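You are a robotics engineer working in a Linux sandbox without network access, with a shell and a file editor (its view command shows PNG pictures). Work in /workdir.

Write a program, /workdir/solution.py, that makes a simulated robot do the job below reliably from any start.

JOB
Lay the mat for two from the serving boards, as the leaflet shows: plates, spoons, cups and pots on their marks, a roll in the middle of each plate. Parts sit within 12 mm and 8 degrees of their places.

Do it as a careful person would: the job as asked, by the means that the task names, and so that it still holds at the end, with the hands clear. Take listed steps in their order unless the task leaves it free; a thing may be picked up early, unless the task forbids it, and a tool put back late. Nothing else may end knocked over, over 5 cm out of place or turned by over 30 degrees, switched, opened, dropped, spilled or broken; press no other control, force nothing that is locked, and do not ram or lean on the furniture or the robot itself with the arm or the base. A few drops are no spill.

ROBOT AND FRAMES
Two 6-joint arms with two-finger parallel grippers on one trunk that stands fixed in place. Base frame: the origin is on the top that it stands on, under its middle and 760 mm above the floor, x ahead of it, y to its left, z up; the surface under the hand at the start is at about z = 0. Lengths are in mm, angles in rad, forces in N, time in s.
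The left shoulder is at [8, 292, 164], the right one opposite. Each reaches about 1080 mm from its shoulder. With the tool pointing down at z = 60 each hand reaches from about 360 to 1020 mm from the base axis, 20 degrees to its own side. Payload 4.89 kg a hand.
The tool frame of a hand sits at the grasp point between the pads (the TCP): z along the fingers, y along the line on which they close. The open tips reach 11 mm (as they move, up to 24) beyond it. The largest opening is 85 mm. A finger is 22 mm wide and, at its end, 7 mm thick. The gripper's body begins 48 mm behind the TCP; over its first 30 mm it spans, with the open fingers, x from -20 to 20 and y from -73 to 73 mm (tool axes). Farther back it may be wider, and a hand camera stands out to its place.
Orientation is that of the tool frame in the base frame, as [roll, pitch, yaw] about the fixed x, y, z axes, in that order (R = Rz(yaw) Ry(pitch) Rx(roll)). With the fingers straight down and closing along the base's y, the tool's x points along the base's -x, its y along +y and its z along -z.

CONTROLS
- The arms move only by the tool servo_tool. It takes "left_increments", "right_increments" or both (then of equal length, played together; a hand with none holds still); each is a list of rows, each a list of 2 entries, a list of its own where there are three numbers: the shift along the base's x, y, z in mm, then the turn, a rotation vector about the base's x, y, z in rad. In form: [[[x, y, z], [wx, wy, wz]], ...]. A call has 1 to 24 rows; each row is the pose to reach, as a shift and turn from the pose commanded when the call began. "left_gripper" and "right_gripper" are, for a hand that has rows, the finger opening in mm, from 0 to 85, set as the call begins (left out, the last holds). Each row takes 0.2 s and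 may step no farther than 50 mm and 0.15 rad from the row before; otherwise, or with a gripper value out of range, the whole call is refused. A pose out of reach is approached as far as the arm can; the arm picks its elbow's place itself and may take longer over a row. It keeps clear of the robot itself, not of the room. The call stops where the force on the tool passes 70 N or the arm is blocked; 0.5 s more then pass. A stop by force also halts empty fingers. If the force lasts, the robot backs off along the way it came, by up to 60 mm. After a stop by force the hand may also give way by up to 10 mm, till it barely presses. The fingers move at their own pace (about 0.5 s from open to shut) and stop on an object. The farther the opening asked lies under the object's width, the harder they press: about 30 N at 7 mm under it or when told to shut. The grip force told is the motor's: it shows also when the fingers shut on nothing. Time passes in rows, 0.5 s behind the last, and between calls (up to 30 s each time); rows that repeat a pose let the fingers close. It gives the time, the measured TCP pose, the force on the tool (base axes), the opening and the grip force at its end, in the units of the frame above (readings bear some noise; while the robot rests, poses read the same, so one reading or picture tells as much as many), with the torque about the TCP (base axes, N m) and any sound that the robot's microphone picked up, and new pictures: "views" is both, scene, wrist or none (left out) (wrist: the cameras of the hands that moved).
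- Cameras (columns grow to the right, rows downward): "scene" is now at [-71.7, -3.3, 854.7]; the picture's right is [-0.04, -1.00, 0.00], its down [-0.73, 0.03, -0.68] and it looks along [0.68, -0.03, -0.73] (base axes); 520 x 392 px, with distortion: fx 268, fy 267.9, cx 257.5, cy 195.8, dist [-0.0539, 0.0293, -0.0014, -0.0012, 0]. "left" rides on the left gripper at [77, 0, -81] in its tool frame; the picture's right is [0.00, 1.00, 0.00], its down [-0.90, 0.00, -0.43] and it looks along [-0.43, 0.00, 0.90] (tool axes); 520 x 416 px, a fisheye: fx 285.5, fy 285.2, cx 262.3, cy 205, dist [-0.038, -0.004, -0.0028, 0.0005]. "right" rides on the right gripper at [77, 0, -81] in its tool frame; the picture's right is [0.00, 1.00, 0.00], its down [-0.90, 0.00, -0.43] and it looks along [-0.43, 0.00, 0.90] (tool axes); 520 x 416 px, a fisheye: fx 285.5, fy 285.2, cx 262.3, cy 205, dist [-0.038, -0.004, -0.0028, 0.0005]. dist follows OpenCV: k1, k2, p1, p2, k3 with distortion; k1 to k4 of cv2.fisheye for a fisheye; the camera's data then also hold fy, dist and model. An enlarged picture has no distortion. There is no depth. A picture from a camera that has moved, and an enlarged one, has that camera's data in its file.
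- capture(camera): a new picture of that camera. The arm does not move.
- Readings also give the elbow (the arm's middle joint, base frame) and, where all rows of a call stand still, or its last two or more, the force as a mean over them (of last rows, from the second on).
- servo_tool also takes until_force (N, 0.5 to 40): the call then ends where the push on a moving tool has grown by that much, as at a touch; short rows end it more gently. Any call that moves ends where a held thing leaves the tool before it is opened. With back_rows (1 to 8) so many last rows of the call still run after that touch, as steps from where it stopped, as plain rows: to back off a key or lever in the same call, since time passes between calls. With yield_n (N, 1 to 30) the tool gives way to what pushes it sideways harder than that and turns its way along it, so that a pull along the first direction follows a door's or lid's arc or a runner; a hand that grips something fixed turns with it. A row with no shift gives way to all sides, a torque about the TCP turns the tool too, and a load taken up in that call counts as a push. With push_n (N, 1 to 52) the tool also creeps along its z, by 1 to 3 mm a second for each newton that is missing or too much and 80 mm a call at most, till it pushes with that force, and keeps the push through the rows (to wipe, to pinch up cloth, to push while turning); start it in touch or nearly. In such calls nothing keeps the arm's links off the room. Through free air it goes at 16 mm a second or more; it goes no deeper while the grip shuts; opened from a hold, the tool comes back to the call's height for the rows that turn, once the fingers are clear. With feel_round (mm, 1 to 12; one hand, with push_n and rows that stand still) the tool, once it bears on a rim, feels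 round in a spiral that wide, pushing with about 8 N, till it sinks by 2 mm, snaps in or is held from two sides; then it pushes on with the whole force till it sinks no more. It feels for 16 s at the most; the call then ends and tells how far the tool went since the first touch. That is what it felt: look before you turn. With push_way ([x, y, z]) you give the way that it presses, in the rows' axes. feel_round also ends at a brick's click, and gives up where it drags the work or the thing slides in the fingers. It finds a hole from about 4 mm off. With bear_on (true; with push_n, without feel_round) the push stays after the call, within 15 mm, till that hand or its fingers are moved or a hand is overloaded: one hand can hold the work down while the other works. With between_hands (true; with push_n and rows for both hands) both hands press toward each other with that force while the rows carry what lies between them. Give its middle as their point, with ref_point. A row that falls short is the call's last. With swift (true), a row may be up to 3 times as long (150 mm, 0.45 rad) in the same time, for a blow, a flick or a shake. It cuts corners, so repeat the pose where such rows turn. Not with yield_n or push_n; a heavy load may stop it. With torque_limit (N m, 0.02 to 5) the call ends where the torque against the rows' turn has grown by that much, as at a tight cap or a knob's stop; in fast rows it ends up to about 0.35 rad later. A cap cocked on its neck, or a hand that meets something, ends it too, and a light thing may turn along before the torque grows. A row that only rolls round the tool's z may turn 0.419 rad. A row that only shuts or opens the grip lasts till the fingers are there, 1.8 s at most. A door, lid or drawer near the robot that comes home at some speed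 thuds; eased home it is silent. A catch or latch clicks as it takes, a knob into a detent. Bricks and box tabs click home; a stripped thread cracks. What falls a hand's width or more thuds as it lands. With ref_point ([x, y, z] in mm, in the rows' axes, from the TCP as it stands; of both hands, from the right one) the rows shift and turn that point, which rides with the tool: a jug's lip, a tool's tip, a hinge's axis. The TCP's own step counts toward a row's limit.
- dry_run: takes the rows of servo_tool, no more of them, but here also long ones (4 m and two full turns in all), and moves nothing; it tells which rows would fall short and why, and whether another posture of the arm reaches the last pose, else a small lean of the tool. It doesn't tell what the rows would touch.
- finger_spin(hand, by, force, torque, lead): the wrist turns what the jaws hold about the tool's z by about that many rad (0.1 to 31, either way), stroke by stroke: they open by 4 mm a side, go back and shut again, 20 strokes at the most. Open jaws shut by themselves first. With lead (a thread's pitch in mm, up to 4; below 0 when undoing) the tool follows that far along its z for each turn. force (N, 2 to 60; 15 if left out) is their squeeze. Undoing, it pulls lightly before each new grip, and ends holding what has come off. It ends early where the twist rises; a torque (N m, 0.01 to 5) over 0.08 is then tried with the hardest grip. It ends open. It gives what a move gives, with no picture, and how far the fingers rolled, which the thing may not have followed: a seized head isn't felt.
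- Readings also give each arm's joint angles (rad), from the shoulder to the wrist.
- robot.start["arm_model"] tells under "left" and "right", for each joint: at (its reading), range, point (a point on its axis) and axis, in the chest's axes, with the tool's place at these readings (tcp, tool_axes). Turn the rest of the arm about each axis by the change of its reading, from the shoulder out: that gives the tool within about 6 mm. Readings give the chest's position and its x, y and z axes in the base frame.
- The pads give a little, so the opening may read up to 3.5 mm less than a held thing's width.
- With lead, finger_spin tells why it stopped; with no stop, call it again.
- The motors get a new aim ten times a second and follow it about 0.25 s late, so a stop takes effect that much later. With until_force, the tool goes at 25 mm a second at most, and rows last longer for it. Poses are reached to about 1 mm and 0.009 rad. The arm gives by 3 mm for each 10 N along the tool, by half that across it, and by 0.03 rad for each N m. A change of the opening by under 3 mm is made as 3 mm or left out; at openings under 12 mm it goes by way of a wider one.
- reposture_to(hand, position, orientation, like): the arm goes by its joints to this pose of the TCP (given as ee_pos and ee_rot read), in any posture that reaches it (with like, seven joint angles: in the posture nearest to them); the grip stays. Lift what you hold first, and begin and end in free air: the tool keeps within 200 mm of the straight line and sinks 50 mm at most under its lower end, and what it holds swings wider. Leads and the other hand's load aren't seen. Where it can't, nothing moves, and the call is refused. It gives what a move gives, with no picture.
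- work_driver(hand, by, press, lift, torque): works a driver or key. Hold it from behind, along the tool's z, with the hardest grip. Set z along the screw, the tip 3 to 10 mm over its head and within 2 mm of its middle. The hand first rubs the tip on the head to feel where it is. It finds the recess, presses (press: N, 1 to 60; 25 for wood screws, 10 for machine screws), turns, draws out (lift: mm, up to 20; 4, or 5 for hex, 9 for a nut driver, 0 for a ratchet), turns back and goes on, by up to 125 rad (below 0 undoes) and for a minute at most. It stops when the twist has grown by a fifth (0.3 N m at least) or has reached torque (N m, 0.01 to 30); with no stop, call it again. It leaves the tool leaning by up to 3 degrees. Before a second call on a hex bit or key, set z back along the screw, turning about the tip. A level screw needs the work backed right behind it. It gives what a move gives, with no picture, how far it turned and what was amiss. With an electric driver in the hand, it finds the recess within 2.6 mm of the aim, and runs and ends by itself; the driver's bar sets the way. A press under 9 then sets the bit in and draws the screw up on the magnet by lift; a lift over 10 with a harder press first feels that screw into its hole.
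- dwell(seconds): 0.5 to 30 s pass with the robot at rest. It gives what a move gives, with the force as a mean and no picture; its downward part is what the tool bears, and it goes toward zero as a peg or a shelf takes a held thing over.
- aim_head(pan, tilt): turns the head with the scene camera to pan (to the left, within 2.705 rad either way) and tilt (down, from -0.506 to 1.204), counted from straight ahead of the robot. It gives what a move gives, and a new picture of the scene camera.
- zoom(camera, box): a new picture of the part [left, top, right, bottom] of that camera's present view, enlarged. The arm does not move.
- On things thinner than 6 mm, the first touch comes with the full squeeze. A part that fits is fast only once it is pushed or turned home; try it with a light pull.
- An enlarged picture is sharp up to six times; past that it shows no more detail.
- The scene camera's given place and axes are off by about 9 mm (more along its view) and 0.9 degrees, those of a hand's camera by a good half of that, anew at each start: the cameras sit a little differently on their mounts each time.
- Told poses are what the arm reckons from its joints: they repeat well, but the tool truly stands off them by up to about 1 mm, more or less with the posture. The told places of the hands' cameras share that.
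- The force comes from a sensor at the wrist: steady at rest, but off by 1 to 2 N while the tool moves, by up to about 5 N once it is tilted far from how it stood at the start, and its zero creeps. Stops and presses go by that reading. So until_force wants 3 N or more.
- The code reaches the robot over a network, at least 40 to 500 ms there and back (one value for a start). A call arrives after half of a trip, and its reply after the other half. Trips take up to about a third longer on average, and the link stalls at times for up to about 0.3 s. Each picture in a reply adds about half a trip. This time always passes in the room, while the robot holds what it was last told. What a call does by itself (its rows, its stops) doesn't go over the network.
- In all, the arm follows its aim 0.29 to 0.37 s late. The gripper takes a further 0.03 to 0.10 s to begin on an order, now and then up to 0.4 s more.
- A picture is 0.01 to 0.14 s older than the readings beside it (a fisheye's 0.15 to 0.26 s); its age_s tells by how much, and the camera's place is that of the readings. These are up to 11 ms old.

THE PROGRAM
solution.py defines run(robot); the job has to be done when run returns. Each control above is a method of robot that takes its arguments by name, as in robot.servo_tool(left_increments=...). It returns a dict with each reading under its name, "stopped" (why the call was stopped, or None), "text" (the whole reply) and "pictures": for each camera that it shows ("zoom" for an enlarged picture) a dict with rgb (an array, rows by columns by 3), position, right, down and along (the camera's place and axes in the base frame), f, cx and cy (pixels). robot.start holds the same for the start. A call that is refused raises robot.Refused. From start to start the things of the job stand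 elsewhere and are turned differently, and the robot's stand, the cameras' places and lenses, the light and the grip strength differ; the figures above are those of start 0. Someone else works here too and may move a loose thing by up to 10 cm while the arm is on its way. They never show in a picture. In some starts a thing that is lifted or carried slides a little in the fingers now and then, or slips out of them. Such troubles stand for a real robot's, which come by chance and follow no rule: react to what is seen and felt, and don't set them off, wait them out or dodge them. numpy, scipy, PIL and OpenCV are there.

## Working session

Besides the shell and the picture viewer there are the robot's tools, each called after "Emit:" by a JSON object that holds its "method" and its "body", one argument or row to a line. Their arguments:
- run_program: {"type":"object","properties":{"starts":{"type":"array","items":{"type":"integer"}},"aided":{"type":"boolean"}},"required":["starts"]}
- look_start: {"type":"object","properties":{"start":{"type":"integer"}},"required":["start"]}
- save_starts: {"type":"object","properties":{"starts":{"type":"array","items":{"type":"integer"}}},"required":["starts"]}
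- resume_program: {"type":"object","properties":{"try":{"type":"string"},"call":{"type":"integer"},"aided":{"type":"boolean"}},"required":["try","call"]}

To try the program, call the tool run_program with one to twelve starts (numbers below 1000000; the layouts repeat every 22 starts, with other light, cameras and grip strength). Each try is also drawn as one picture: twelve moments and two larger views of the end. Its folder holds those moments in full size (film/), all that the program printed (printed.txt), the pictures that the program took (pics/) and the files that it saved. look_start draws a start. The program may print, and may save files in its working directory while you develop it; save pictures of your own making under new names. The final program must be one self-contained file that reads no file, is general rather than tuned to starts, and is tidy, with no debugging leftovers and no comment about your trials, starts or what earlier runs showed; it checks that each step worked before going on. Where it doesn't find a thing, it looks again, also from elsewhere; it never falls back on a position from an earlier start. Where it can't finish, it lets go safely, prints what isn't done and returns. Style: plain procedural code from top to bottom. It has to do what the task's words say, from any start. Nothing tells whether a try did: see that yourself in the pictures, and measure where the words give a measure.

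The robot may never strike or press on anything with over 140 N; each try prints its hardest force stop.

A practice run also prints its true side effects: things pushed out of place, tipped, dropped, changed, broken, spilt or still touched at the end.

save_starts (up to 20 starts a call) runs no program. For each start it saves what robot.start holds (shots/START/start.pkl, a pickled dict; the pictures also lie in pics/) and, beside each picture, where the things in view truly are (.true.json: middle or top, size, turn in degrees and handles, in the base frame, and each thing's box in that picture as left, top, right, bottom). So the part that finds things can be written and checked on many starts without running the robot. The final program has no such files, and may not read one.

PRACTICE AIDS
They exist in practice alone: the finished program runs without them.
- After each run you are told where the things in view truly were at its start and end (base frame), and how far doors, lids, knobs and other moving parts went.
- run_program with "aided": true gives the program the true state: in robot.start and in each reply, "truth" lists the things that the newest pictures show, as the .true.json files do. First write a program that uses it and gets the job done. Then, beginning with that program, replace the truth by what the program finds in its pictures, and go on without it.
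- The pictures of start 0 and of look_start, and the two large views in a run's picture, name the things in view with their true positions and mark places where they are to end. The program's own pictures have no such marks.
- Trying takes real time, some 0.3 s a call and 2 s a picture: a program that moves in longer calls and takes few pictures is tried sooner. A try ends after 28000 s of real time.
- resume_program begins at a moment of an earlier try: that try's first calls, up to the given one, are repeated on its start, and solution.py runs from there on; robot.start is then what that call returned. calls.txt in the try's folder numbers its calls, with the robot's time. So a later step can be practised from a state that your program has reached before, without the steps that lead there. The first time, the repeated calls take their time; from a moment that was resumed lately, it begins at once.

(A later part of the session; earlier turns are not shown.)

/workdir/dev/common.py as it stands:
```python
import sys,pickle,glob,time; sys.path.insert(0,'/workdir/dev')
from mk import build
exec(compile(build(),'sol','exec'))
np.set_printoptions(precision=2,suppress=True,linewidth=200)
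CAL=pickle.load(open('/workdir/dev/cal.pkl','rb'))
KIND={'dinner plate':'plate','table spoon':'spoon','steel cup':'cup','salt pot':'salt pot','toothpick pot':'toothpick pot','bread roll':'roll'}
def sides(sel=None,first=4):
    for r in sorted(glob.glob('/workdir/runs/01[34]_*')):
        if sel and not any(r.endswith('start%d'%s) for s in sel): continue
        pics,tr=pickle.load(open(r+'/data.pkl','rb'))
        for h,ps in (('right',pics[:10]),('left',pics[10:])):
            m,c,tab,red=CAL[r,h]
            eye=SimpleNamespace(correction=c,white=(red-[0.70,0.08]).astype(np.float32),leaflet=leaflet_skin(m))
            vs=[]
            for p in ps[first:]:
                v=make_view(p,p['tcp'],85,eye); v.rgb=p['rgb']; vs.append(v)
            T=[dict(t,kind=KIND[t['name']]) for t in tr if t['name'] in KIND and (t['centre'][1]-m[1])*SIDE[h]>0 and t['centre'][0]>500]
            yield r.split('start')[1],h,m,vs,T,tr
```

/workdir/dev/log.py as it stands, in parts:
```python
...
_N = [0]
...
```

```bash
cd /workdir && cat src/e_find.py; cat dev/log.py; cat dev/mk.py; ls dev runs
```

```text
# ---------------------------------------------------------------- the parts and how they look

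def ring(radius, z, count=40):
    """A closed loop around the z axis."""
    return heading(np.linspace(0, 2 * np.pi, count + 1)) * radius + z * UP


def evenly(line, spacing):
    """Points at even distances along a line."""
    marks = np.r_[0, np.cumsum(length(np.diff(line, axis=0)))]
    at = np.linspace(0, marks[-1], int(marks[-1] / spacing) + 2)
    return np.stack([np.interp(at, marks, column) for column in line.T], 1)


def spots(*rings):
    return np.concatenate([ring(radius, z, 6)[1:] for radius, z in rings])


def rounded_box(a, b, z):
    loop = ring(1, 0)
    return (loop / np.cbrt((np.abs(loop) ** 3).sum(1, keepdims=True)) * [a, b, 0]) @ turn("z", -0.03) + z * UP


SECTORS = 8
LYING = turn("y", np.pi / 2)
BOWL = np.array([60.0, 0.0, 0.0])
HANDLE_EDGE = np.array([(-86, 1, -5), (-80, 4, -4), (-68, 5.8, -2), (-48, 6.5, 1), (-25, 5.7, 4), (0, 4.1, 6), (28, 3, 7)])
ROLL_GROOVE = np.array([(-16, -14, 17), (-8, -15, 17), (0, -14, 17), (7, -9, 17), (11, -5, 17)])

# Each part in its own frame (origin in its middle, z up): half its height, the loops that span its
# hull, the edges that show on top, spots of known tint, and the height of its plainest outline.
PARTS = {
    "plate": SimpleNamespace(
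        size=(115, 115, 13.5), hull=[], level=11, tint=STEEL, spots=spots((60, -11), (102, 11)),
        edges=[ring(114.3, 12), ring(90.5, 8), ring(73, -8), ring(46.5, -10.5)]),
    "spoon": SimpleNamespace(
        size=(87, 20, 8.5), hull=[], level=4, tint=STEEL,
        spots=np.r_[spots((8, 3), (14, 3)) + BOWL, HANDLE_EDGE[2:] * [1, 0, 1]],
        edges=[ring(1, 4) * [26.5, 20.3, 1] + BOWL, HANDLE_EDGE[1:], HANDLE_EDGE[1:] * [1, -1, 1],
               np.r_[HANDLE_EDGE[2::-1], HANDLE_EDGE[:3] * [1, -1, 1]]]),
    "cup": SimpleNamespace(
        size=(27.5, 27.5, 36), hull=[ring(27.3, 35.5), ring(23.5, -34)], level=35, tint=STEEL, spots=spots((7, 29), (16, 29)),
        edges=[ring(26.3, 35)]),
    "salt pot": SimpleNamespace(
        size=(18, 18, 37), hull=[ring(11, 37), ring(17.3, 31), ring(18, 10), ring(18, -36)], level=32, tint=STEEL,
        spots=spots((5, 35), (12, 33)), edges=[ring(17.3, 32)]),
    "toothpick pot": SimpleNamespace(
        size=(18, 18, 37), hull=[ring(17.5, 37), ring(18, 20), ring(17, -36)], level=35, tint=GREEN,
        spots=spots((5, 29), (12, 29)), edges=[ring(17.2, 37)]),
    "roll": SimpleNamespace(
        size=(35.5, 27, 20.5), level=-3, tint=CRUST, spots=spots((8, 5), (20, 0)) * [1.35, 1, 1], edges=[],
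        hull=[rounded_box(*size) for size in ((32, 21.5, -20), (32.5, 24, -14), (34.7, 26.9, -5), (33.7, 26.6, 4),
                                              (28.5, 23.5, 12), (16, 14, 18))]),
}


def is_lying(pose):
    return pose[1][2, 2] < 0.7


def outline(kind, pose, view):
    """Where edges should show (in the part's frame), their pattern, and weights for groups of them.

    The part's plainest line makes one group for each sector, and each further line one more.
    """
    part, (pos, rot) = PARTS[kind], pose
    lines = list(part.edges)
    if part.hull:
        body = np.concatenate(part.hull)
        corners = cv2.convexHull(project(view, pos + body @ rot.T).astype(np.float32), returnPoints=False)[:, 0]
        hull = body[np.r_[corners, corners[0]]]
        lines = [hull] if is_lying(pose) else lines + [hull]
    lines = [evenly(line, 12 if kind == "plate" else 3) for line in lines]
    steps = np.concatenate([np.diff(project(view, pos + line @ rot.T), axis=0) for line in lines])
    points = np.concatenate([(line[1:] + line[:-1]) / 2 for line in lines])
    number = np.concatenate([np.full(len(line) - 1, i) for i, line in enumerate(lines)])
    out = ((points - lines[0].mean(0)) / (np.ptp(lines[0], axis=0) + 1)) @ rot.T
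    group = np.where(number > 0, SECTORS - 1 + number, np.arctan2(out[:, 1], out[:, 0]) // (2 * np.pi / SECTORS) % SECTORS)
    groups = np.arange(SECTORS + len(lines) - 1)[:, None] == group
    return points, edge_pattern(steps), groups / np.maximum(groups.sum(1, keepdims=True), 1)


def verdict(groups, tint, floor):
    """One score from the agreement of each group of edges and of the tint."""
    logs = np.log(np.maximum(groups, floor))
    rest = logs[SECTORS:] if len(logs) > SECTORS else logs
    return np.exp(0.65 * logs[:SECTORS].mean(0) + 0.35 * rest.mean(0)) * (0.15 + 0.85 * tint ** 2)


def match(views, kind, pose, positions, rotations, sharp=True):
    """How well the pictures agree with each of many poses near `pose`, from 0 to about 1."""
    part, sums, counts = PARTS[kind], 0.02, 0.15
    for view in views:
        if (pose[0] - view.place) @ view.axes[2] < 40:
            continue
        points, pattern, groups = outline(kind, pose, view)
        seen, spots_seen = (sample(view.free, project(view, pose[0] + p @ pose[1].T)) for p in (points, part.spots))
        if seen.mean() < 0.15:
            continue
        field, tints = (sample(image, project(view, positions[:, None] + p @ rotations.transpose(0, 2, 1)))
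                        for image, p in ((view.edges[sharp], points), (view.tint, part.spots)))
        edges = (field * pattern).sum(2)
        if sharp:
            edges = 1.4 * edges ** 3 / (length(field) + 1e-6)
        sums = sums + np.vstack([groups * seen @ edges.T, tint_match(tints, part.tint) @ spots_seen])
        counts = counts + np.r_[groups @ seen, spots_seen.sum()][:, None]
    if np.isscalar(sums):
        return np.zeros(len(positions))
    means = sums / counts
    return verdict(means[:-1], means[-1], 0.02 if sharp else 0.05) * at_rest(kind, positions, rotations)


def lowest(kind, positions, rotations):
    """The height of the part's lowest point."""
    part = PARTS[kind]
    if not part.hull:
        return positions[..., 2] - part.size[2]
    return positions[..., 2] + (rotations[..., 2, :] @ np.concatenate(part.hull).T).min(-1)


def at_rest(kind, positions, rotations):
    """1 for poses in which a part rests flat on the table, the mat or a board; less for others."""
    gap = np.maximum(np.abs(lowest(kind, positions, rotations) - 4) - 4, 0)
    tilt = np.arccos(np.clip(rotations[..., 2, 2], -1, 1))
    return (0.7 + 0.3 * np.exp(-(gap / 6) ** 2)) * (0.8 + 0.2 * np.exp(-(wrap(tilt, np.pi / 2) / 0.3) ** 2))


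def refine(views, kind, poses, spread):
    """Climb from each pose to the best one nearby, dropping the weaker ones on the way.

    `spread` is the first width of the search along and about x, y and z.
    """
    random = np.random.default_rng(0)
    tries = [SimpleNamespace(kind=kind, pose=pose, cloud=np.diag(np.square(spread))) for pose in poses]
    for stage, keep in enumerate((40, 20, 12, 8, 6, 4, 3, 2, 2, 2, 2, 1)):
        for this in tries:
            steps = random.multivariate_normal(np.zeros(6), this.cloud, 160, method="eigh")
            rotations = Rotation.from_rotvec(steps[:, 3:]).as_matrix() @ this.pose[1]
            scores = match(views, kind, this.pose, this.pose[0] + steps[:, :3], rotations, stage > 2)
            best = steps[np.argsort(-scores)[:20]]
            this.pose = this.pose[0] + best[:, :3].mean(0), Rotation.from_rotvec(best[:, 3:].mean(0)).as_matrix() @ this.pose[1]
            this.cloud, this.score = 0.25 * this.cloud + 0.75 * best.T @ best / len(best), scores.max()
        tries = sorted(tries, key=lambda this: -this.score)[:keep]
    return tries[0]


def likely_poses(views, kind, area, height, rotations, count):
    """The best poses from a search over the whole area, in the pictures laid flat at the outline's height."""
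    part, cell = PARTS[kind], 2.0
    lift = part.level * rotations[0][2, 2]
    grid = level_grid(*area, cell, height + lift)
    layers, weight = np.zeros(grid.shape, np.float32), np.zeros(grid.shape[:2], np.float32)
    for view in views:
        pixels = project(view, grid)
        free = cv2.erode(sample(view.free, pixels), np.ones((3, 3)))
        found = np.dstack([edge_field(sample(view.logs, pixels), 0.025), tint_match(sample(view.tint, pixels), part.tint)])
        layers, weight = layers + found * free[..., None], weight + free
    layers = cv2.GaussianBlur(layers / (weight[..., None] + 0.3), (0, 0), 1.0)
    above = SimpleNamespace(place=1e4 * UP, axes=np.array([[0, 1, 0], [1, 0, 0], [0, 0, -1]]), focal=1e4 / cell,
                            middle=0, fisheye=None)
    margin = 64
    layers = np.stack([np.pad(layer, margin) for layer in cv2.split(layers)])

    def moved(points):
        for column, row in np.rint(project(above, points)).astype(int) + margin:
            yield layers[:, row:row + grid.shape[0], column:column + grid.shape[1]]

    scores = []
    for rot in rotations:
        points, pattern, groups = outline(kind, (np.zeros(3), rot), above)
        edges = [m[0] * p[0] + m[1] * p[1] for m, p in zip(moved(points @ rot.T), pattern.astype(np.float32))]
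        tint = np.mean([m[2] for m in moved(part.spots @ rot.T)], 0)
        scores.append(verdict(np.tensordot(groups.astype(np.float32), edges, 1) + 0.1, tint, 0.1))
    scores = np.array(scores)
    peaks = np.argwhere(scores == [cv2.dilate(layer, np.ones((9, 9))) for layer in scores])
    poses = []
    for which, i, j in peaks[np.argsort(-scores[tuple(peaks.T)])[:30 * count]]:
        if sum(length(grid[i, j] - lift * UP - pos) < 25 for pos, _ in poses) < 4:
            poses.append((grid[i, j] - lift * UP, rotations[which]))
    return poses[:count]


def swung_spoons(views, pose):
    """The best poses of a spoon that is swung about its bowl, which shows more plainly than its handle."""
    bowl, found = compose(pose, (BOWL, np.eye(3)))[0], []
    for yaw in np.arange(0, 2 * np.pi, 0.15):
        rotations = turn("z", yaw + np.linspace(-0.075, 0.075, 15))
        rotations = (rotations[:, None] @ turn("y", np.array([0, 0.05, -0.05, 0.12, -0.12]))).reshape(-1, 3, 3)
        positions = bowl - rotations @ BOWL
        scores = match(views, "spoon", (positions[35], rotations[35]), positions, rotations)
        found.append((scores.max(), (positions[scores.argmax()], rotations[scores.argmax()])))
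    return [pose for _, pose in sorted(found, key=lambda entry: -entry[0])[:4]]


def find(views, kind, area, last, taken):
    """The part's pose and its score, or None.

    Unless it shows where and as it last did, it is sought all over the area but for the places taken.
    """
    size, yaws = PARTS[kind].size, {"spoon": np.arange(0, 2 * np.pi, 0.1), "roll": np.arange(0, np.pi, 0.25)}
    lean, spin = {"plate": (0.01, 0), "spoon": (0.02, 0.05), "roll": (0.05, 0.12)}.get(kind, (0.06, 0.04))
    best = SimpleNamespace(pose=None, score=0.0)

    def attempt(poses, spread, lean=lean, spin=spin):
        poses = [pose for pose in poses if all(length((pose[0] - other)[:2]) > 30 for other in taken)]
        if poses:
            found = refine(views, kind, poses, (spread, spread, 3, lean, lean, spin))
            score = found.score * (0.8 if is_lying(found.pose) else 1)
            if score > best.score:
                best.pose, best.score = found.pose, score

    if last:
        attempt([last.pose], 2)
        if best.score > max(0.22, 0.8 * last.score) and length(best.pose[0] - last.pose[0]) < 4:
            return best
    attempt(likely_poses(views, kind, area, size[2] + 6, turn("z", yaws.get(kind, np.zeros(1))), 24), 3)
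    if best.score < 0.25 and size[2] > size[0]:
        poses = likely_poses(views, kind, area, size[0] + 3, turn("z", np.arange(0, 2 * np.pi, 0.17)) @ LYING, 50)
        attempt(poses + [(pos, turn("z", np.pi) @ rot) for pos, rot in poses], 6)
    if best.pose and kind == "spoon":
        attempt(swung_spoons(views, best.pose), 1.5, spin=0.015)
    elif best.pose:
        attempt([(best.pose[0] + shift, best.pose[1]) for shift in ring(5, 0, 4)], 2, lean=0.05)
    return best if best.score > 0.18 else None


def straightened(side, views, kind, pose):
    """The pose without the slight tilt that comes of noise; a roll's knot tells which way round it is."""
    pos, rot = pose
    if is_lying(pose):
        return pos, turn("z", yaw_of(rot[:, 2])) @ LYING
    level = turn("z", yaw_of(rot[:, 0]))
    if kind == "roll":
        light = [sum(sample(view.logs, project(view, placed((pos, way), ROLL_GROOVE)))[:, 1].sum() for view in views
                     if sample(view.free, project(view, placed((pos, level), ring(20, 17)))).min() > 0.9)
                 for way in (level, turn("z", np.pi) @ level)]
        return pos, level if light[0] <= light[1] else turn("z", np.pi) @ level
    if kind == "plate":
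        under = ground(side, pos + ring(30, 0)) + PARTS[kind].size[2]
        if np.ptp(under) == 0 and abs(under[0] - pos[2]) < 6:
            pos = np.r_[pos[:2], under[0]]
    return pos, level if kind == "spoon" or rot[2, 2] > np.cos(0.09) else rot


# ---- development logging
import pickle as _pk, time as _time
np.set_printoptions(precision=1, suppress=True, linewidth=200)
_LOG = open("log.txt", "w")
_TRUTH = {}
_KIND = {'dinner plate': 'plate', 'table spoon': 'spoon', 'steel cup': 'cup', 'salt pot': 'salt pot', 'toothpick pot': 'toothpick pot', 'bread roll': 'roll'}
_N = [0]
_SEEN = []
def _log(*a):
    print("[%d]" % _N[0], *a, file=_LOG, flush=True)
_print = print
class _Robot:
    def __init__(self, r):
        self.r = r; self.start = r.start; self.Refused = r.Refused
    def __getattr__(self, name):
        f = getattr(self.r, name)
        def g(**k):
            _N[0] += 1
            out = f(**k)
            if out.get("truth"):
                _SEEN.extend(out["truth"])
            if name == "servo_tool":
                h = "left" if "left_increments" in k else "right"
                if out["stopped"] or "until_force" in k or (h + "_gripper" in k and len(k[h + "_increments"]) == 4) or "sound" in out["text"].lower() or np.linalg.norm(out[h + "_force"]) > 4:
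                    _log("    servo", h[0], len(k[h + "_increments"]), "uf", k.get("until_force"), "pos", np.array(out[h + "_ee_pos"]), "F", np.array(out[h + "_force"]), "w", out[h + "_width"], "ff", out[h + "_finger_force"], "|", (out["stopped"] or "")[:70], [l for l in out["text"].splitlines() if "sound" in l.lower()])
            return out
        return g
_locate, _carry_out, _run, _set_fingers, _fit_print, _refine, _find, _holds = locate, carry_out, run, set_fingers, fit_print, refine, find, holds
_LAST = [None]
def refine(*a):
    r = _refine(*a); _LAST[0] = r if _LAST[0] is None or r.score > _LAST[0].score else _LAST[0]
    return r
_SC = {}
def find(views, kind, *a):
    _LAST[0] = None
    r = _find(views, kind, *a); _SC[kind] = r.score if r else _LAST[0] and _LAST[0].score
    return r
def fit_print(*a):
    r = _fit_print(*a); _log("  print", r[0] * [1, 1, 1, 1000], r[1], "%.2f" % r[2]); return r
def locate(job, hand, views):
    t0 = _time.process_time()
    _locate(job, hand, views)
    side = job.sides[hand]; _T = list({(t["name"], tuple(t["centre"])): t for t in _SEEN}.values())
    _log("  locate", hand, "%.1fs" % (_time.process_time() - t0), "clock", job.readings["clock"], "board", side.board, "flask", len(side.flask))
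    for key in MARKS:
        if key[0] != hand: continue
        if key not in job.parts:
            _log("     MISSING", key, _SC.get(key[1])); continue
        p, r = job.parts[key]
        T = [t for t in _SEEN if _KIND.get(t["name"]) == key[1] and t["centre"][0] > 450]
        T = [t for t in T if np.hypot(*(np.array(t["centre"]) - p)[:2]) < 60]
        e = ""
        if T:
            t = T[-1]; e = "err %s yaw %.1f tilt %d" % (p - t["centre"], wrap(np.degrees(yaw_of(r[:, 0])) - t["yaw"], 360) if key[1] in ("spoon", "roll") else 0, t["tilt"])
        _log("     %-13s" % key[1], p, "yaw %.1f tilt %.0f sc %.2f" % (np.degrees(yaw_of(r[:, 0])), np.degrees(np.arccos(min(r[2, 2], 1))), _SC[key[1]] or 0), "ON" if on_mark(job, key) else "  ", e)
    _SEEN.clear()
    _SURVEYS.append(dict(hand=hand, pics=[v.number for v in views], side=dict(mat=side.mat, correction=side.correction, white=side.white, board=side.board), parts=dict(job.parts), truth=_T))
    _pk.dump(_SURVEYS, open("surveys.pkl", "wb"))
def carry_out(job, plan):
    t = compose(plan.start, plan.grip); u = compose(plan.goal, plan.grip)
    _log("MOVE", plan.key, "cost %.0f" % plan.cost, plan.start[0], "->", plan.goal[0], "tool", t[0], (t[1][:, 2] * 10), u[0], u[1][:, 2] * 10, "lift %.0f" % (plan.path[0][0, 2] - t[0][2]))
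    try:
        _carry_out(job, plan)
    except Trouble as e:
        _log("TROUBLE", e); raise
_SURVEYS = []
_take_view = take_view
def take_view(*a, **k):
    v = _take_view(*a, **k); v.number = _N[0] + 1; return v
_still = still_there
def still_there(job, key):
    _LAST[0] = None
    r = _still(job, key); _log("    close look", r, _LAST[0].pose[0] - job.parts[key][0], "%.2f" % _LAST[0].score); return r
def holds(job, key):
    r = _holds(job, key); h = key[0]
    if not r: _log("    holds", r, job.readings[h + "_width"], job.readings[h + "_finger_force"], np.array(job.readings[h + "_force"]), np.array(job.readings[h + "_wrist_torque"]) * 100); return r
def run(robot):
    _run(_Robot(robot))
import glob,sys
def build(extra=()):
    return ''.join(open(f).read() for f in sorted(glob.glob('/workdir/src/*.py'))+list(extra))
if __name__=='__main__':
    open('/workdir/solution.py','w').write(build(sys.argv[1:]))
dev:
cal.pkl
common.py
draw.py
layouts.pkl
layouts.py
log.py
mk.py
rolltop.npy
runviews.py
simjob.py
t_cal.py
t_cov.py
t_cp.py
t_dbg.py
t_dim.py
t_find.py
t_lie.py
t_loc.py
t_marg.py
t_plan.py
t_roll.py
t_sp.py
t_v.py

runs:
004_start2
005_start0
006_start12
007_start12
008_start8
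009_start12
010_start12
011_start12
012_start12
013_start10
013_start17
014_start24
014_start27
014_start29
014_start32
014_start33
014_start39
014_start42
014_start43
015_start0
016_start10
016_start11
016_start12
016_start17
016_start2
016_start20
```

```bash
cd /workdir && python - <<'E'
s=open('dev/log.py').read()
s=s.replace("v.number = _N[0] + 1; return v","_P[0] += 1; v.number = _P[0]; return v").replace("_SURVEYS = []\n","_SURVEYS = []\n_P = [0]\n")
open('dev/log.py','w').write(s)
E
cat dev/runviews.py; cat dev/simjob.py; cat dev/t_plan.py; ls runs/016_start2/pics | head -20; ls runs/016_start2/pics | wc -l; du -sh runs; df -h /workdir | tail -1
```

```text
import json,os
def load_view(run,n,side,opening=85):
    f=glob.glob('%s/pics/%03d_*.json'%(run,n))[0]
    p=json.load(open(f)); p['rgb']=cv2.imread(f[:-4]+'png')[...,::-1].copy()
    y=np.array(p['right']); d=np.array(p['down']); a=np.array(p['along'])
    x=unit(-0.9*d-0.43*a); z=np.cross(x,y); R=np.stack([x,y,z],1)
    pos=np.array(p['position'])-R@[77,0,-81]
    v=make_view(p,(pos,R),opening,side); v.rgb=p['rgb']; v.pose=(pos,R); return v
def pic_numbers(run):
    return sorted({int(os.path.basename(f).split('_')[0]) for f in glob.glob(run+'/pics/*.json')})
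exec(open('/workdir/dev/common.py').read())
LAY=pickle.load(open('/workdir/dev/layouts.pkl','rb'))
Y0={11:-140,8:-140,20:10,26:10}
def make_job(s):
    tr=LAY[s]
    mats=[t for t in tr if 'table mat' in t['name'] or 'leaflet' in t['name']]
    y0=mats[0]['centre'][1]
    job=SimpleNamespace(parts={},laid=set(),doubted={},tries=dict.fromkeys(MARKS,0),moves=0,sides={})
    for h in SIDE:
        m=np.array([760,y0,4,0.])
        b=[t for t in tr if 'board' in t['name'] and (t['centre'][1]-y0)*SIDE[h]>0]
        board=np.r_[b[0]['centre'][:2],8,np.radians(b[0]['yaw']-90)] if b else np.array([740 if h=='left' else 725,y0+470*SIDE[h],8,0])
        fl=np.array([600,y0+695,0])+lofted([ring(*size) for size in FLASK_PROFILE], 6) if h=='left' else np.zeros((0,3))
        job.sides[h]=SimpleNamespace(mat=m,board=board,leaflet=leaflet_skin(m),flask=fl,failed=[],surveyed=0)
    for t in tr:
        if t['name'] in KIND and t['centre'][0]>500:
            k=KIND[t['name']]; h='left' if t['centre'][1]>y0 else 'right'
            rot=turn('z',np.radians(t['yaw'])) if k in('spoon','roll') else np.eye(3)
            if t['tilt']>45: rot=turn('z',{'cup':-np.pi/2}.get(k,np.pi/2))@LYING
            job.parts[h,k]=(np.array(t['centre'],float),rot)
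    return job
exec(open('/workdir/dev/simjob.py').read())
for s in [int(a) for a in sys.argv[1:]] or LAY:
    job=make_job(s); print('== start',s,len(job.parts))
    for n in range(25):
        waiting = [key for key in MARKS if not on_mark(job, key) and job.tries[key] < MOST_TRIES and (key[1] != "roll" or on_mark(job, (key[0], "plate")))]
        if not waiting: break
        key=waiting[0]; job.tries[key]+=1
        t0=time.time(); plan=next_move(job,key)
        if plan is None: print('  NO PLAN',key); job.tries[key]=99; continue
        tool=compose(plan.start,plan.grip); tool2=compose(plan.goal,plan.grip)
        job.parts[plan.key]=plan.goal
        print('  %-5s %-13s'%plan.key,'' if on_mark(job,plan.key) else 'PARK','cost %.0f'%plan.cost,plan.start[0].round(),'->',plan.goal[0].round(),'z',tool[1][:,2],tool2[1][:,2],'lift %.0f'%(plan.path[0][0,2]-tool[0][2]),'%.1fs'%(time.time()-t0))
000_left.json
000_left.png
000_right.json
000_right.png
000_scene.json
000_scene.png
005_right.json
005_right.png
007_zoom.json
007_zoom.png
010_zoom.json
010_zoom.png
012_zoom.json
012_zoom.png
015_zoom.json
015_zoom.png
017_zoom.json
017_zoom.png
020_zoom.json
020_zoom.png
484
836M	runs
/dev/vda        252G  2.3G   79G   3% /
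```

```bash
cd /workdir && python dev/mk.py dev/log.py && timeout 300 python dev/t_plan.py 2 10 | cut -c1-150
```

```text
== start 2 10
  right spoon         PARK cost 86 [ 688. -343.   11.] -> [754. -74.  12.] z [ 0.  0. -1.] [ 0.  0. -1.] lift 26 3.1s
  right plate          cost 67 [ 650. -559.   22.] -> [ 786. -222.   18.] z [ 0.42  0.73 -0.54] [ 0.42  0.73 -0.54] lift 160 0.8s
  left  plate          cost 75 [690. 463.  22.] -> [786.  78.  18.] z [ 0.54  0.54 -0.64] [ 0.54 -0.54 -0.64] lift 160 0.8s
  right spoon          cost 64 [754. -74.  12.] -> [798. -76.  12.] z [ 0.  0. -1.] [ 0.  0. -1.] lift 70 0.2s
  left  spoon          cost 56 [722. 278.  14.] -> [798. 224.  12.] z [ 0.  0. -1.] [ 0.  0. -1.] lift 70 0.4s
  right cup            cost 43 [ 810. -650.   44.] -> [651. -76.  40.] z [-0.17  0.17 -0.97] [-0.25  0.   -0.97] lift 100 1.1s
  left  cup            cost 26 [886. 298.  44.] -> [651. 224.  40.] z [ 0.  0. -1.] [ 0.  0. -1.] lift 45 0.6s
  left  toothpick pot  cost 52 [852. 465.  45.] -> [641.  -0.  41.] z [-0.12  0.21 -0.97] [-0.12  0.21 -0.97] lift 100 1.2s
  right salt pot       cost 27 [ 796. -398.   45.] -> [ 641. -317.   41.] z [ 0.06  0.24 -0.97] [ 0.06  0.24 -0.97] lift 70 0.5s
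  right roll           cost 40 [ 881. -511.   26.] -> [ 786. -222.   26.] z [ 0.  0. -1.] [ 0.  0. -1.] lift 70 0.8s
  left  roll           cost 44 [870. 400.  28.] -> [786.  78.  26.] z [ 0.  0. -1.] [ 0.  0. -1.] lift 70 0.7s
== start 10 10
  right spoon         PARK cost 58 [ 761. -380.   14.] -> [ 663. -444.   16.] z [ 0.  0. -1.] [ 0.  0. -1.] lift 28 2.0s
  right plate          cost 43 [ 645. -608.   22.] -> [ 786. -222.   18.] z [ 0.42  0.73 -0.54] [ 0.    0.84 -0.54] lift 125 0.6s
  left  plate          cost 57 [620. 458.  22.] -> [786.  78.  18.] z [-0.54 -0.54 -0.64] [-0.2  -0.74 -0.64] lift 160 0.6s
  right spoon          cost 50 [ 663. -444.   16.] -> [798. -76.  12.] z [ 0.  0. -1.] [ 0.  0. -1.] lift 70 0.4s
  left  spoon          cost 36 [720. 305.  16.] -> [798. 224.  12.] z [ 0.  0. -1.] [ 0.  0. -1.] lift 45 0.1s
  right cup            cost 32 [ 894. -366.   44.] -> [651. -76.  40.] z [-0.17  0.17 -0.97] [-0.24  0.06 -0.97] lift 70 1.0s
  left  cup           PARK cost 94 [582. 225.  25.] -> [630. 340.  35.] z [ 0.   -0.5  -0.87] [-0.35 -0.35 -0.87] lift 35 3.4s
  left  cup            cost 39 [630. 340.  35.] -> [651. 224.  40.] z [ 0.3   0.3  -0.91] [-0.78 -0.45 -0.42] lift 30 0.4s
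  left  toothpick pot  cost 52 [787. 407.  45.] -> [641.  -0.  41.] z [-0.21  0.12 -0.97] [-0.12  0.21 -0.97] lift 100 1.0s
  right salt pot       cost 32 [ 876. -600.   45.] -> [ 641. -317.   41.] z [ 0.17  0.17 -0.97] [ 0.12  0.21 -0.97] lift 70 0.8s
  right roll           cost 47 [ 855. -480.   28.] -> [ 786. -222.   26.] z [ 0.  0. -1.] [ 0.  0. -1.] lift 70 1.0s
  left  roll           cost 63 [806. 505.  28.] -> [786.  78.  26.] z [-0.26  0.13 -0.96] [-0.   -0.3  -0.96] lift 70 0.6s
```

Emit:
{"method": "run_program", "body": {
  "starts": [2,10,17],
  "aided": true
}}

```text
start 2: the program ran to its end; ended at 4177 s after 2027 calls; force stops 0; side effects: none; picture: runs/017_start2/film.png
truly, at the start (base frame, mm): dinner plate middle [650.0, -559.0, 22.0], turned 89.0 degrees; table spoon middle [688.0, -343.0, 11.0], turned -4.0 degrees; steel cup middle [810.0, -650.0, 44.0], turned -2.0 degrees; bread roll middle [881.0, -511.0, 26.0], turned 97.0 degrees; salt pot middle [796.0, -398.0, 45.0], turned 110.0 degrees; dinner plate middle [690.0, 463.0, 22.0], turned 90.0 degrees; table spoon middle [722.0, 278.0, 14.0], turned 9.0 degrees; steel cup middle [886.0, 298.0, 44.0], turned 113.0 degrees; bread roll middle [870.0, 400.0, 28.0], turned -180.0 degrees; toothpick pot middle [852.0, 465.0, 45.0], turned -64.0 degrees; table laying leaflet middle [535.0, -40.0, 143.0], turned 90.0 degrees; printed table mat middle [760.0, -40.0, 2.0], turned 90.0 degrees; toothpick tube middle [263.0, -211.0, 11.0], turned -44.0 degrees; left serving board middle [701.0, -527.0, 4.0], turned 89.0 degrees; lid middle [249.0, -226.0, 11.0], turned -44.0 degrees; red cloth middle [408.0, -651.0, 13.0], its own corners [[357.0, -520.0, 3.0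], [331.0, -669.0, 6.0], [351.0, -742.0, 23.0], [466.0, -549.0, 21.0]], 51% lying open
truly, at the end (base frame, mm): dinner plate middle [650.0, -559.0, 22.0], turned 89.0 degrees; table spoon middle [690.0, -318.0, 11.0], turned -12.0 degrees; steel cup middle [813.0, -642.0, 44.0], turned -4.0 degrees; bread roll middle [881.0, -511.0, 26.0], turned 97.0 degrees; salt pot middle [796.0, -398.0, 45.0], turned 110.0 degrees; dinner plate middle [693.0, 464.0, 22.0], turned 92.0 degrees; table spoon middle [721.0, 285.0, 14.0], turned 13.0 degrees; steel cup middle [882.0, 301.0, 44.0], turned 114.0 degrees; bread roll middle [870.0, 400.0, 28.0], turned -180.0 degrees; toothpick pot middle [852.0, 465.0, 45.0], turned -64.0 degrees; orange flask middle [600.0, 655.0, 124.0], turned -90.0 degrees; right serving board middle [740.0, 430.0, 4.0], turned 90.0 degrees; left serving board middle [701.0, -527.0, 4.0], turned 89.0 degrees
 again
the fingers missed the spoon; looking again
the fingers missed the spoon; looking again
the fingers missed the spoon; looking again
the fingers missed the plate; looking again
the fingers missed the plate; looking again
the plate is not where it was seen; looking again
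the fingers missed the plate; looking again
the plate is not where it was seen; looking again
the fingers missed the plate; looking again
the plate is not where it was seen; looking again
the fingers missed the spoon; looking again
the fingers missed the spoon; looking again
the fingers missed the spoon; looking again
the fingers missed the spoon; looking again
the fingers missed the spoon; looking again
the fingers missed the spoon; looking again
the fingers missed the spoon; looking again
the fingers missed the spoon; looking again
the fingers missed the spoon; looking again
the fingers missed the spoon; looking again
the fingers missed the spoon; looking again
the fingers missed the spoon; looking again
the fingers missed the spoon; looking again
the fingers missed the spoon; looking again
the fingers missed the cup; looking again
the fingers missed the cup; looking again
the fingers missed the cup; looking again
the fingers missed the cup; looking again
the fingers missed the cup; looking again
the fingers missed the cup; looking again
the fingers missed the cup; looking again
the fingers missed the cup; looking again
the fingers missed the cup; looking again
the fingers missed the cup; looking again
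the fingers missed the cup; looking again
the fingers missed the cup; looking again
the fingers missed the cup; looking again
the fingers missed the cup; looking again
the fingers missed the toothpick pot; looking again
the fingers missed the toothpick pot; looking again
the fingers missed the toothpick pot; looking again
the fingers missed the toothpick pot; looking again
the fingers missed the toothpick pot; looking again
the fingers missed the toothpick pot; looking again
the fingers missed the toothpick pot; looking again
the fingers missed the spoon; looking again
the fingers missed the spoon; looking again
the fingers missed the spoon; looking again
the fingers missed the spoon; looking again
the fingers missed the spoon; looking again
the fingers missed the spoon; looking again
the fingers missed the spoon; looking again
not done: plate (right), plate (left), spoon (right), spoon (left), cup (right), cup (left), toothpick pot (left), salt pot (right), roll (right), roll (left)

start 10: the program ran to its end; ended at 4802 s after 2022 calls; force stops 0; side effects: none; picture: runs/017_start10/film.png
truly, at the start (base frame, mm): dinner plate middle [645.0, -608.0, 22.0], turned 88.0 degrees; table spoon middle [761.0, -380.0, 14.0], turned -82.0 degrees; steel cup middle [894.0, -366.0, 44.0], turned 80.0 degrees; bread roll middle [855.0, -480.0, 28.0], turned 180.0 degrees; salt pot middle [876.0, -600.0, 45.0], turned 116.0 degrees; dinner plate middle [620.0, 458.0, 22.0], turned 0.0 degrees; table spoon middle [720.0, 305.0, 16.0], turned 180.0 degrees; steel cup middle [582.0, 225.0, 25.0], turned 156.0 degrees; bread roll middle [806.0, 505.0, 28.0], turned -27.0 degrees; toothpick pot middle [787.0, 407.0, 45.0], turned -88.0 degrees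; table laying leaflet middle [535.0, -40.0, 143.0], turned 90.0 degrees; red cloth middle [408.0, -651.0, 13.0], its own corners [[357.0, -520.0, 3.0], [331.0, -669.0, 6.0], [351.0, -742.0, 23.0], [466.0, -549.0, 21.0]], 51% lying open; spoon middle [426.0, -875.0, 8.0], turned 90.0 degrees; bag of rolls middle [253.0, 80.0, 30.0]; printed table mat middle [760.0, -40.0, 2.0], turned 90.0 degrees; pot holder middle [292.0, 287.0, 9.0]
truly, at the end (base frame, mm): dinner plate middle [645.0, -608.0, 22.0], turned 88.0 degrees; table spoon middle [773.0, -377.0, 14.0], turned -78.0 degrees; steel cup middle [889.0, -368.0, 44.0], turned 80.0 degrees; bread roll middle [855.0, -480.0, 28.0], turned 180.0 degrees; salt pot middle [882.0, -603.0, 45.0], turned 113.0 degrees; dinner plate middle [618.0, 456.0, 22.0], turned 2.0 degrees; table spoon middle [720.0, 300.0, 16.0], turned 177.0 degrees; steel cup middle [588.0, 226.0, 25.0], turned 160.0 degrees; bread roll middle [806.0, 505.0, 28.0], turned -27.0 degrees; toothpick pot middle [787.0, 403.0, 45.0], turned -88.0 degrees; orange flask middle [600.0, 655.0, 124.0], turned -90.0 degrees; right serving board middle [740.0, 430.0, 4.0], turned 90.0 degrees; left serving board middle [725.0, -510.0, 4.0], turned 90.0 degrees; drinking bottle middle [570.0, 785.0, 117.0], turned -90.0 degrees
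ain
the fingers missed the spoon; looking again
the fingers missed the spoon; looking again
the fingers missed the spoon; looking again
the fingers missed the plate; looking again
the fingers missed the plate; looking again
the fingers missed the plate; looking again
the fingers missed the plate; looking again
the fingers missed the plate; looking again
the fingers missed the plate; looking again
the fingers missed the plate; looking again
the fingers missed the spoon; looking again
the fingers missed the spoon; looking again
the fingers missed the spoon; looking again
the fingers missed the spoon; looking again
the fingers missed the spoon; looking again
the fingers missed the spoon; looking again
the fingers missed the spoon; looking again
the fingers missed the spoon; looking again
the fingers missed the spoon; looking again
the fingers missed the spoon; looking again
the fingers missed the spoon; looking again
the fingers missed the spoon; looking again
the fingers missed the spoon; looking again
the fingers missed the spoon; looking again
the fingers missed the cup; looking again
the fingers missed the cup; looking again
the fingers missed the cup; looking again
the fingers missed the cup; looking again
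the fingers missed the cup; looking again
the fingers missed the cup; looking again
the fingers missed the cup; looking again
the fingers missed the cup; looking again
the fingers missed the cup; looking again
the fingers missed the cup; looking again
the fingers missed the cup; looking again
the fingers missed the cup; looking again
the fingers missed the cup; looking again
the fingers missed the cup; looking again
the fingers missed the toothpick pot; looking again
the fingers missed the toothpick pot; looking again
the fingers missed the toothpick pot; looking again
the fingers missed the toothpick pot; looking again
the fingers missed the toothpick pot; looking again
the fingers missed the toothpick pot; looking again
the fingers missed the toothpick pot; looking again
the fingers missed the salt pot; looking again
the fingers missed the salt pot; looking again
the fingers missed the salt pot; looking again
the fingers missed the salt pot; looking again
the fingers missed the salt pot; looking again
the fingers missed the salt pot; looking again
the fingers missed the salt pot; looking again
not done: plate (right), plate (left), spoon (right), spoon (left), cup (right), cup (left), toothpick pot (left), salt pot (right), roll (right), roll (left)

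start 17: the program ran to its end; ended at 4977 s after 1994 calls; force stops 0; side effects: place salt on the floor; picture: runs/017_start17/film.png
truly, at the start (base frame, mm): dinner plate middle [675.0, -543.0, 22.0], turned 90.0 degrees; table spoon middle [667.0, -387.0, 16.0], turned -4.0 degrees; steel cup middle [879.0, -352.0, 43.0], turned -176.0 degrees; bread roll middle [855.0, -480.0, 28.0], turned 180.0 degrees; salt pot middle [892.0, -557.0, 45.0], turned -155.0 degrees; dinner plate middle [690.0, 463.0, 22.0], turned 90.0 degrees; table spoon middle [660.0, 267.0, 10.0], turned 1.0 degrees; steel cup middle [907.0, 323.0, 44.0], turned 152.0 degrees; bread roll middle [870.0, 400.0, 28.0], turned 180.0 degrees; toothpick pot middle [833.0, 632.0, 18.0], turned 3.0 degrees; table laying leaflet middle [535.0, -40.0, 143.0], turned 90.0 degrees; printed table mat middle [760.0, -40.0, 2.0], turned 90.0 degrees; left serving board middle [725.0, -510.0, 4.0], turned 90.0 degrees; red cloth middle [408.0, -651.0, 13.0], its own corners [[357.0, -520.0, 3.0], [330.0, -669.0, 6.0], [351.0, -742.0, 23.0], [466.0, -549.0, 21.0]], 51% lying open; right serving board middle [740.0, 430.0, 4.0], turned 90.0 degrees; toothpick tube middle [263.0, -211.0, 11.0], turned -44.0 degrees
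truly, at the end (base frame, mm): dinner plate middle [675.0, -543.0, 22.0], turned 90.0 degrees; table spoon middle [667.0, -390.0, 16.0], turned -2.0 degrees; steel cup middle [891.0, -342.0, 42.0], turned -178.0 degrees; bread roll middle [855.0, -480.0, 28.0], turned 180.0 degrees; dinner plate middle [691.0, 463.0, 22.0], turned 92.0 degrees; table spoon middle [660.0, 267.0, 10.0], turned 0.0 degrees; steel cup middle [892.0, 319.0, 44.0], turned 151.0 degrees; bread roll middle [870.0, 400.0, 28.0], turned 180.0 degrees; toothpick pot middle [835.0, 631.0, 18.0], turned -6.0 degrees; orange flask middle [600.0, 655.0, 124.0], turned -90.0 degrees; right serving board middle [740.0, 430.0, 4.0], turned 90.0 degrees; left serving board middle [725.0, -510.0, 4.0], turned 90.0 degrees
ing again
the fingers missed the cup; looking again
the fingers missed the cup; looking again
the fingers missed the cup; looking again
the fingers missed the cup; looking again
the fingers missed the plate; looking again
the fingers missed the plate; looking again
the fingers missed the plate; looking again
the fingers missed the plate; looking again
the fingers missed the plate; looking again
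the fingers missed the plate; looking again
the fingers missed the plate; looking again
the fingers missed the spoon; looking again
the fingers missed the spoon; looking again
the fingers missed the spoon; looking again
the fingers missed the spoon; looking again
the fingers missed the spoon; looking again
the fingers missed the spoon; looking again
the fingers missed the spoon; looking again
the fingers missed the spoon; looking again
the fingers missed the spoon; looking again
the fingers missed the spoon; looking again
the fingers missed the spoon; looking again
the fingers missed the spoon; looking again
the fingers missed the spoon; looking again
the fingers missed the spoon; looking again
the fingers missed the cup; looking again
the fingers missed the cup; looking again
the fingers missed the cup; looking again
the fingers missed the cup; looking again
the fingers missed the cup; looking again
the fingers missed the cup; looking again
the fingers missed the cup; looking again
the fingers missed the cup; looking again
the fingers missed the cup; looking again
the fingers missed the cup; looking again
the fingers missed the cup; looking again
the fingers missed the cup; looking again
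the fingers missed the cup; looking again
the fingers missed the cup; looking again
the fingers missed the toothpick pot; looking again
the fingers missed the toothpick pot; looking again
the fingers missed the toothpick pot; looking again
the fingers missed the toothpick pot; looking again
the fingers missed the toothpick pot; looking again
the fingers missed the toothpick pot; looking again
the fingers missed the toothpick pot; looking again
the fingers missed the salt pot; looking again
the fingers missed the salt pot; looking again
the fingers missed the salt pot; looking again
the fingers missed the salt pot; looking again
the fingers missed the salt pot; looking again
the right salt pot is not to be seen; looking again
not done: plate (right), plate (left), spoon (right), spoon (left), cup (right), cup (left), toothpick pot (left), salt pot (right), roll (right), roll (left)
```

```bash
cd /workdir && grep -n -A14 "MOVE" runs/017_start2/log.txt | head -60 | cut -c1-220; sed -n 50,75p runs/017_start2/calls.txt | cut -c1-300
```

```text
17:[38] MOVE ('right', 'spoon') cost 85 [ 687.6 -341.9    9.5] -> [755.5 -72.8  12.5] tool [ 687.6 -341.9   35.2] [  0.   0. -10.] [755.5 -72.8  38.2] [  0.   0. -10.] lift 28
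18-[40]     servo r 10 uf 3.5 pos [ 687.7 -341.4   80.6] F [0.  0.2 0.6] w 22.1 ff 0.1 |  []
19-[41]     close look True [ 0.7 -0.  -0.2] 0.23
20-[42]     servo r 13 uf 3.5 pos [ 688.  -342.2   35.4] F [0.  0.1 0.3] w 22.1 ff 0.2 |  []
21-[43]     servo r 4 uf None pos [ 687.9 -342.3   35.6] F [-0.5  0.   0.5] w 8.4 ff 36.5 |  []
22-[44]     servo r 4 uf None pos [ 687.9 -342.3   35.6] F [-0.1 -0.1  0.7] w 17.1 ff 0.0 |  []
23-[45] TROUBLE the fingers missed the spoon
24-[73]   print [761.3 -38.8   4.   -1.3] [] 0.78
25-[73]   locate right 15.8s clock 175.2 board [ 701.8 -523.2    8.    -0. ] flask 0
26-[73]      plate         [ 650.6 -557.6   21.5] yaw 0.0 tilt 0 sc 0.46    err [ 0.6  1.4 -0.5] yaw 0.0 tilt 0
27-[73]      spoon         [ 687.6 -341.     9.4] yaw -4.5 tilt 0 sc 0.30    err [-0.4  1.  -1.6] yaw 0.5 tilt 0
28-[73]      cup           [ 809.8 -648.2   42.8] yaw -9.4 tilt 0 sc 0.47    err [-0.2  1.8 -1.2] yaw 0.0 tilt 0
29-[73]      salt pot      [ 796.4 -396.8   45.8] yaw -2.3 tilt 0 sc 0.28    err [0.4 1.2 0.8] yaw 0.0 tilt 0
30-[73]      roll          [ 881.4 -510.1   24.5] yaw 96.6 tilt 0 sc 0.53    err [ 0.4  0.9 -1.5] yaw -0.4 tilt 21
31:[73] MOVE ('right', 'spoon') cost 104 [ 687.6 -341.     9.4] -> [755.5 -72.8  12.5] tool [ 680.5 -340.4   36.3] [ 2.9 -0.2 -9.6] [762.6 -72.8  39.4] [-3.   0.  -9.6] lift 103
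32-[75]     servo r 10 uf 3.5 pos [ 680.8 -340.2   81.4] F [-0.5  0.5  0.2] w 22.1 ff 0.1 |  []
33-[76]     close look True [ 0.5 -0.5  0.6] 0.21
34-[77]     servo r 13 uf 3.5 pos [ 680.  -340.7   35.6] F [-0.2  1.3  0.2] w 22.1 ff 0.1 |  []
35-[78]     servo r 4 uf None pos [ 679.9 -340.8   35.8] F [-0.3  0.9  0.6] w 8.7 ff 36.4 |  []
36-[79]     servo r 4 uf None pos [ 679.9 -340.8   35.8] F [-0.4  1.   0.7] w 17.1 ff 0.0 |  []
37-[80] TROUBLE the fingers missed the spoon
38-[108]   print [761.3 -38.8   4.   -1.3] [] 0.78
39-[108]   locate right 16.6s clock 250.6 board [ 701.8 -523.2    8.    -0. ] flask 0
40-[108]      plate         [ 650.7 -557.7   21.5] yaw -0.0 tilt 0 sc 0.46    err [ 0.7  1.3 -0.5] yaw 0.0 tilt 0
41-[108]      spoon         [ 687.4 -340.3    9.8] yaw -5.1 tilt 0 sc 0.30    err [-0.6  0.7 -1.2] yaw -0.1 tilt 0
42-[108]      cup           [ 809.9 -648.    43.1] yaw -10.8 tilt 0 sc 0.49    err [-0.1  2.  -0.9] yaw 0.0 tilt 0
43-[108]      salt pot      [ 796.4 -396.8   45.9] yaw -4.1 tilt 0 sc 0.29    err [0.4 1.2 0.9] yaw 0.0 tilt 0
44-[108]      roll          [ 881.3 -510.2   25.1] yaw 97.1 tilt 0 sc 0.52    err [ 0.3  0.8 -0.9] yaw 0.1 tilt 21
45:[108] MOVE ('right', 'spoon') cost 122 [ 687.4 -340.3    9.8] -> [ 819.6 -532.7   16.5] tool [ 694.4 -340.9   36.3] [-2.9  0.3 -9.6] [ 816.9 -526.3   43. ] [ 1.1 -2.7 -9.6] lift 107
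46-[110]     servo r 10 uf 3.5 pos [ 694.1 -341.    80.8] F [ 0.4 -0.2  0.9] w 21.6 ff 0.1 |  []
47-[111]     close look True [-0.2 -0.5  0.1] 0.27
48-[112]     servo r 13 uf 3.5 pos [ 694.6 -341.    37. ] F [ 0.5 -0.5  1.5] w 21.6 ff 0.1 |  []
49-[113]     servo r 4 uf None pos [ 694.5 -341.    37.1] F [ 0.6 -1.   1.4] w 7.6 ff 36.5 |  []
50-[114]     servo r 4 uf None pos [ 694.5 -341.    37. ] F [ 0.4 -0.7  1.1] w 17.1 ff 0.0 |  []
51-[115] TROUBLE the fingers missed the spoon
52-[143]   print [761.3 -38.7   4.   -1.4] [] 0.78
53-[143]   locate right 15.9s clock 326.4 board [ 701.8 -523.2    8.    -0. ] flask 0
54-[143]      plate         [ 650.5 -557.4   21.5] yaw -0.0 tilt 0 sc 0.47    err [ 0.5  1.6 -0.5] yaw 0.0 tilt 0
55-[143]      spoon         [ 687.5 -339.9    9.3] yaw -5.3 tilt 0 sc 0.31    err [-0.5  1.1 -1.7] yaw 0.7 tilt 0
56-[143]      cup           [ 809.9 -648.1   42.9] yaw -8.2 tilt 0 sc 0.46    err [-0.1  1.9 -1.1] yaw 0.0 tilt 0
57-[143]      salt pot      [ 796.4 -396.8   45.6] yaw -4.6 tilt 0 sc 0.29    err [0.4 1.2 0.6] yaw 0.0 tilt 0
58-[143]      roll          [ 881.3 -510.2   24.7] yaw 96.1 tilt 0 sc 0.52    err [ 0.3  0.8 -1.3] yaw -0.9 tilt 21
59:[143] MOVE ('right', 'spoon') cost 185 [ 687.5 -339.9    9.3] -> [755.5 -72.8  12.5] tool [ 687.5 -339.9   35.2] [  0.   0. -10.] [755.5 -72.8  38.4] [  0.   0. -10.] lift 28
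60-[145]     servo r 11 uf 3.5 pos [ 687.3 -340.    80.2] F [0.2 0.5 0.2] w 22.1 ff 0.1 |  []
61-[146]     close look True [ 0.4 -0.2  0.2] 0.22
62-[147]     servo r 13 uf 3.5 pos [ 688.3 -339.6   34.6] F [-0.5 -0.1  1.1] w 22.1 ff 0.0 |  []
63-[148]     servo r 4 uf None pos [ 688.3 -339.6   34.6] F [0.1 0.1 0.8] w 8.4 ff 37.1 |  []
64-[149]     servo r 4 uf None pos [ 688.3 -339.6   34.5] F [-0.2  0.2  0.8] w 16.5 ff 0.2 |  []
65-[150] TROUBLE the fingers missed the spoon
66-[178]   print [761.3 -38.8   4.   -1.5] [] 0.77
67-[178]   locate right 16.4s clock 401.9 board [ 701.8 -523.2    8.    -0. ] flask 0
68-[178]      plate         [ 650.8 -557.6   21.5] yaw 0.0 tilt 0 sc 0.45    err [ 0.8  1.4 -0.5] yaw 0.0 tilt 0
69-[178]      spoon         [ 687.3 -338.8    9.6] yaw -5.5 tilt 0 sc 0.31    err [-0.7  1.2 -1.4] yaw 0.5 tilt 0
70-[178]      cup           [ 810.2 -648.1   42.7] yaw -7.1 tilt 0 sc 0.46    err [ 0.2  1.9 -1.3] yaw 0.0 tilt 0
71-[178]      salt pot      [ 796.3 -396.6   45.9] yaw -5.0 tilt 0 sc 0.28    err [0.3 1.4 0.9] yaw 0.0 tilt 0
72-[178]      roll          [ 881.2 -509.9   25.2] yaw 96.9 tilt 0 sc 0.50    err [ 0.2  1.1 -0.8] yaw -0.1 tilt 21
73:[178] MOVE ('right', 'spoon') cost 205 [ 687.3 -338.8    9.6] -> [755.5 -72.8  12.5] tool [ 680.3 -338.1   36.3] [ 2.9 -0.3 -9.6] [762.6 -72.8  39.2] [-3.   0.  -9.6] lift 103
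74-[180]     servo r 10 uf 3.5 pos [ 680.4 -337.2   81.2] F [-0.4  0.5  0.3] w 22.4 ff 0.0 |  []
75-[181]     close look True [ 0.3 -0.4 -0.1] 0.21
76-[182]     servo r 13 uf 3.5 pos [ 680.3 -338.2   36.2] F [-0.8  0.3  0.2] w 22.4 ff 0.0 |  []
50 142.2 s servo_tool
51 142.3 s zoom
52 145.2 s servo_tool
53 145.2 s zoom
54 147.9 s servo_tool
55 148.0 s zoom
56 151.6 s servo_tool
57 151.7 s zoom
58 154.0 s servo_tool
59 154.0 s zoom
60 157.1 s servo_tool
61 157.2 s zoom
62 159.8 s servo_tool
63 159.9 s zoom
64 163.5 s servo_tool
65 163.6 s zoom
66 166.4 s servo_tool
67 166.5 s zoom
68 169.2 s servo_tool
69 169.2 s zoom
70 172.9 s servo_tool
71 173.0 s zoom
72 175.2 s servo_tool
73 175.3 s zoom
74 195.7 s servo_tool
75 198.8 s servo_tool
```

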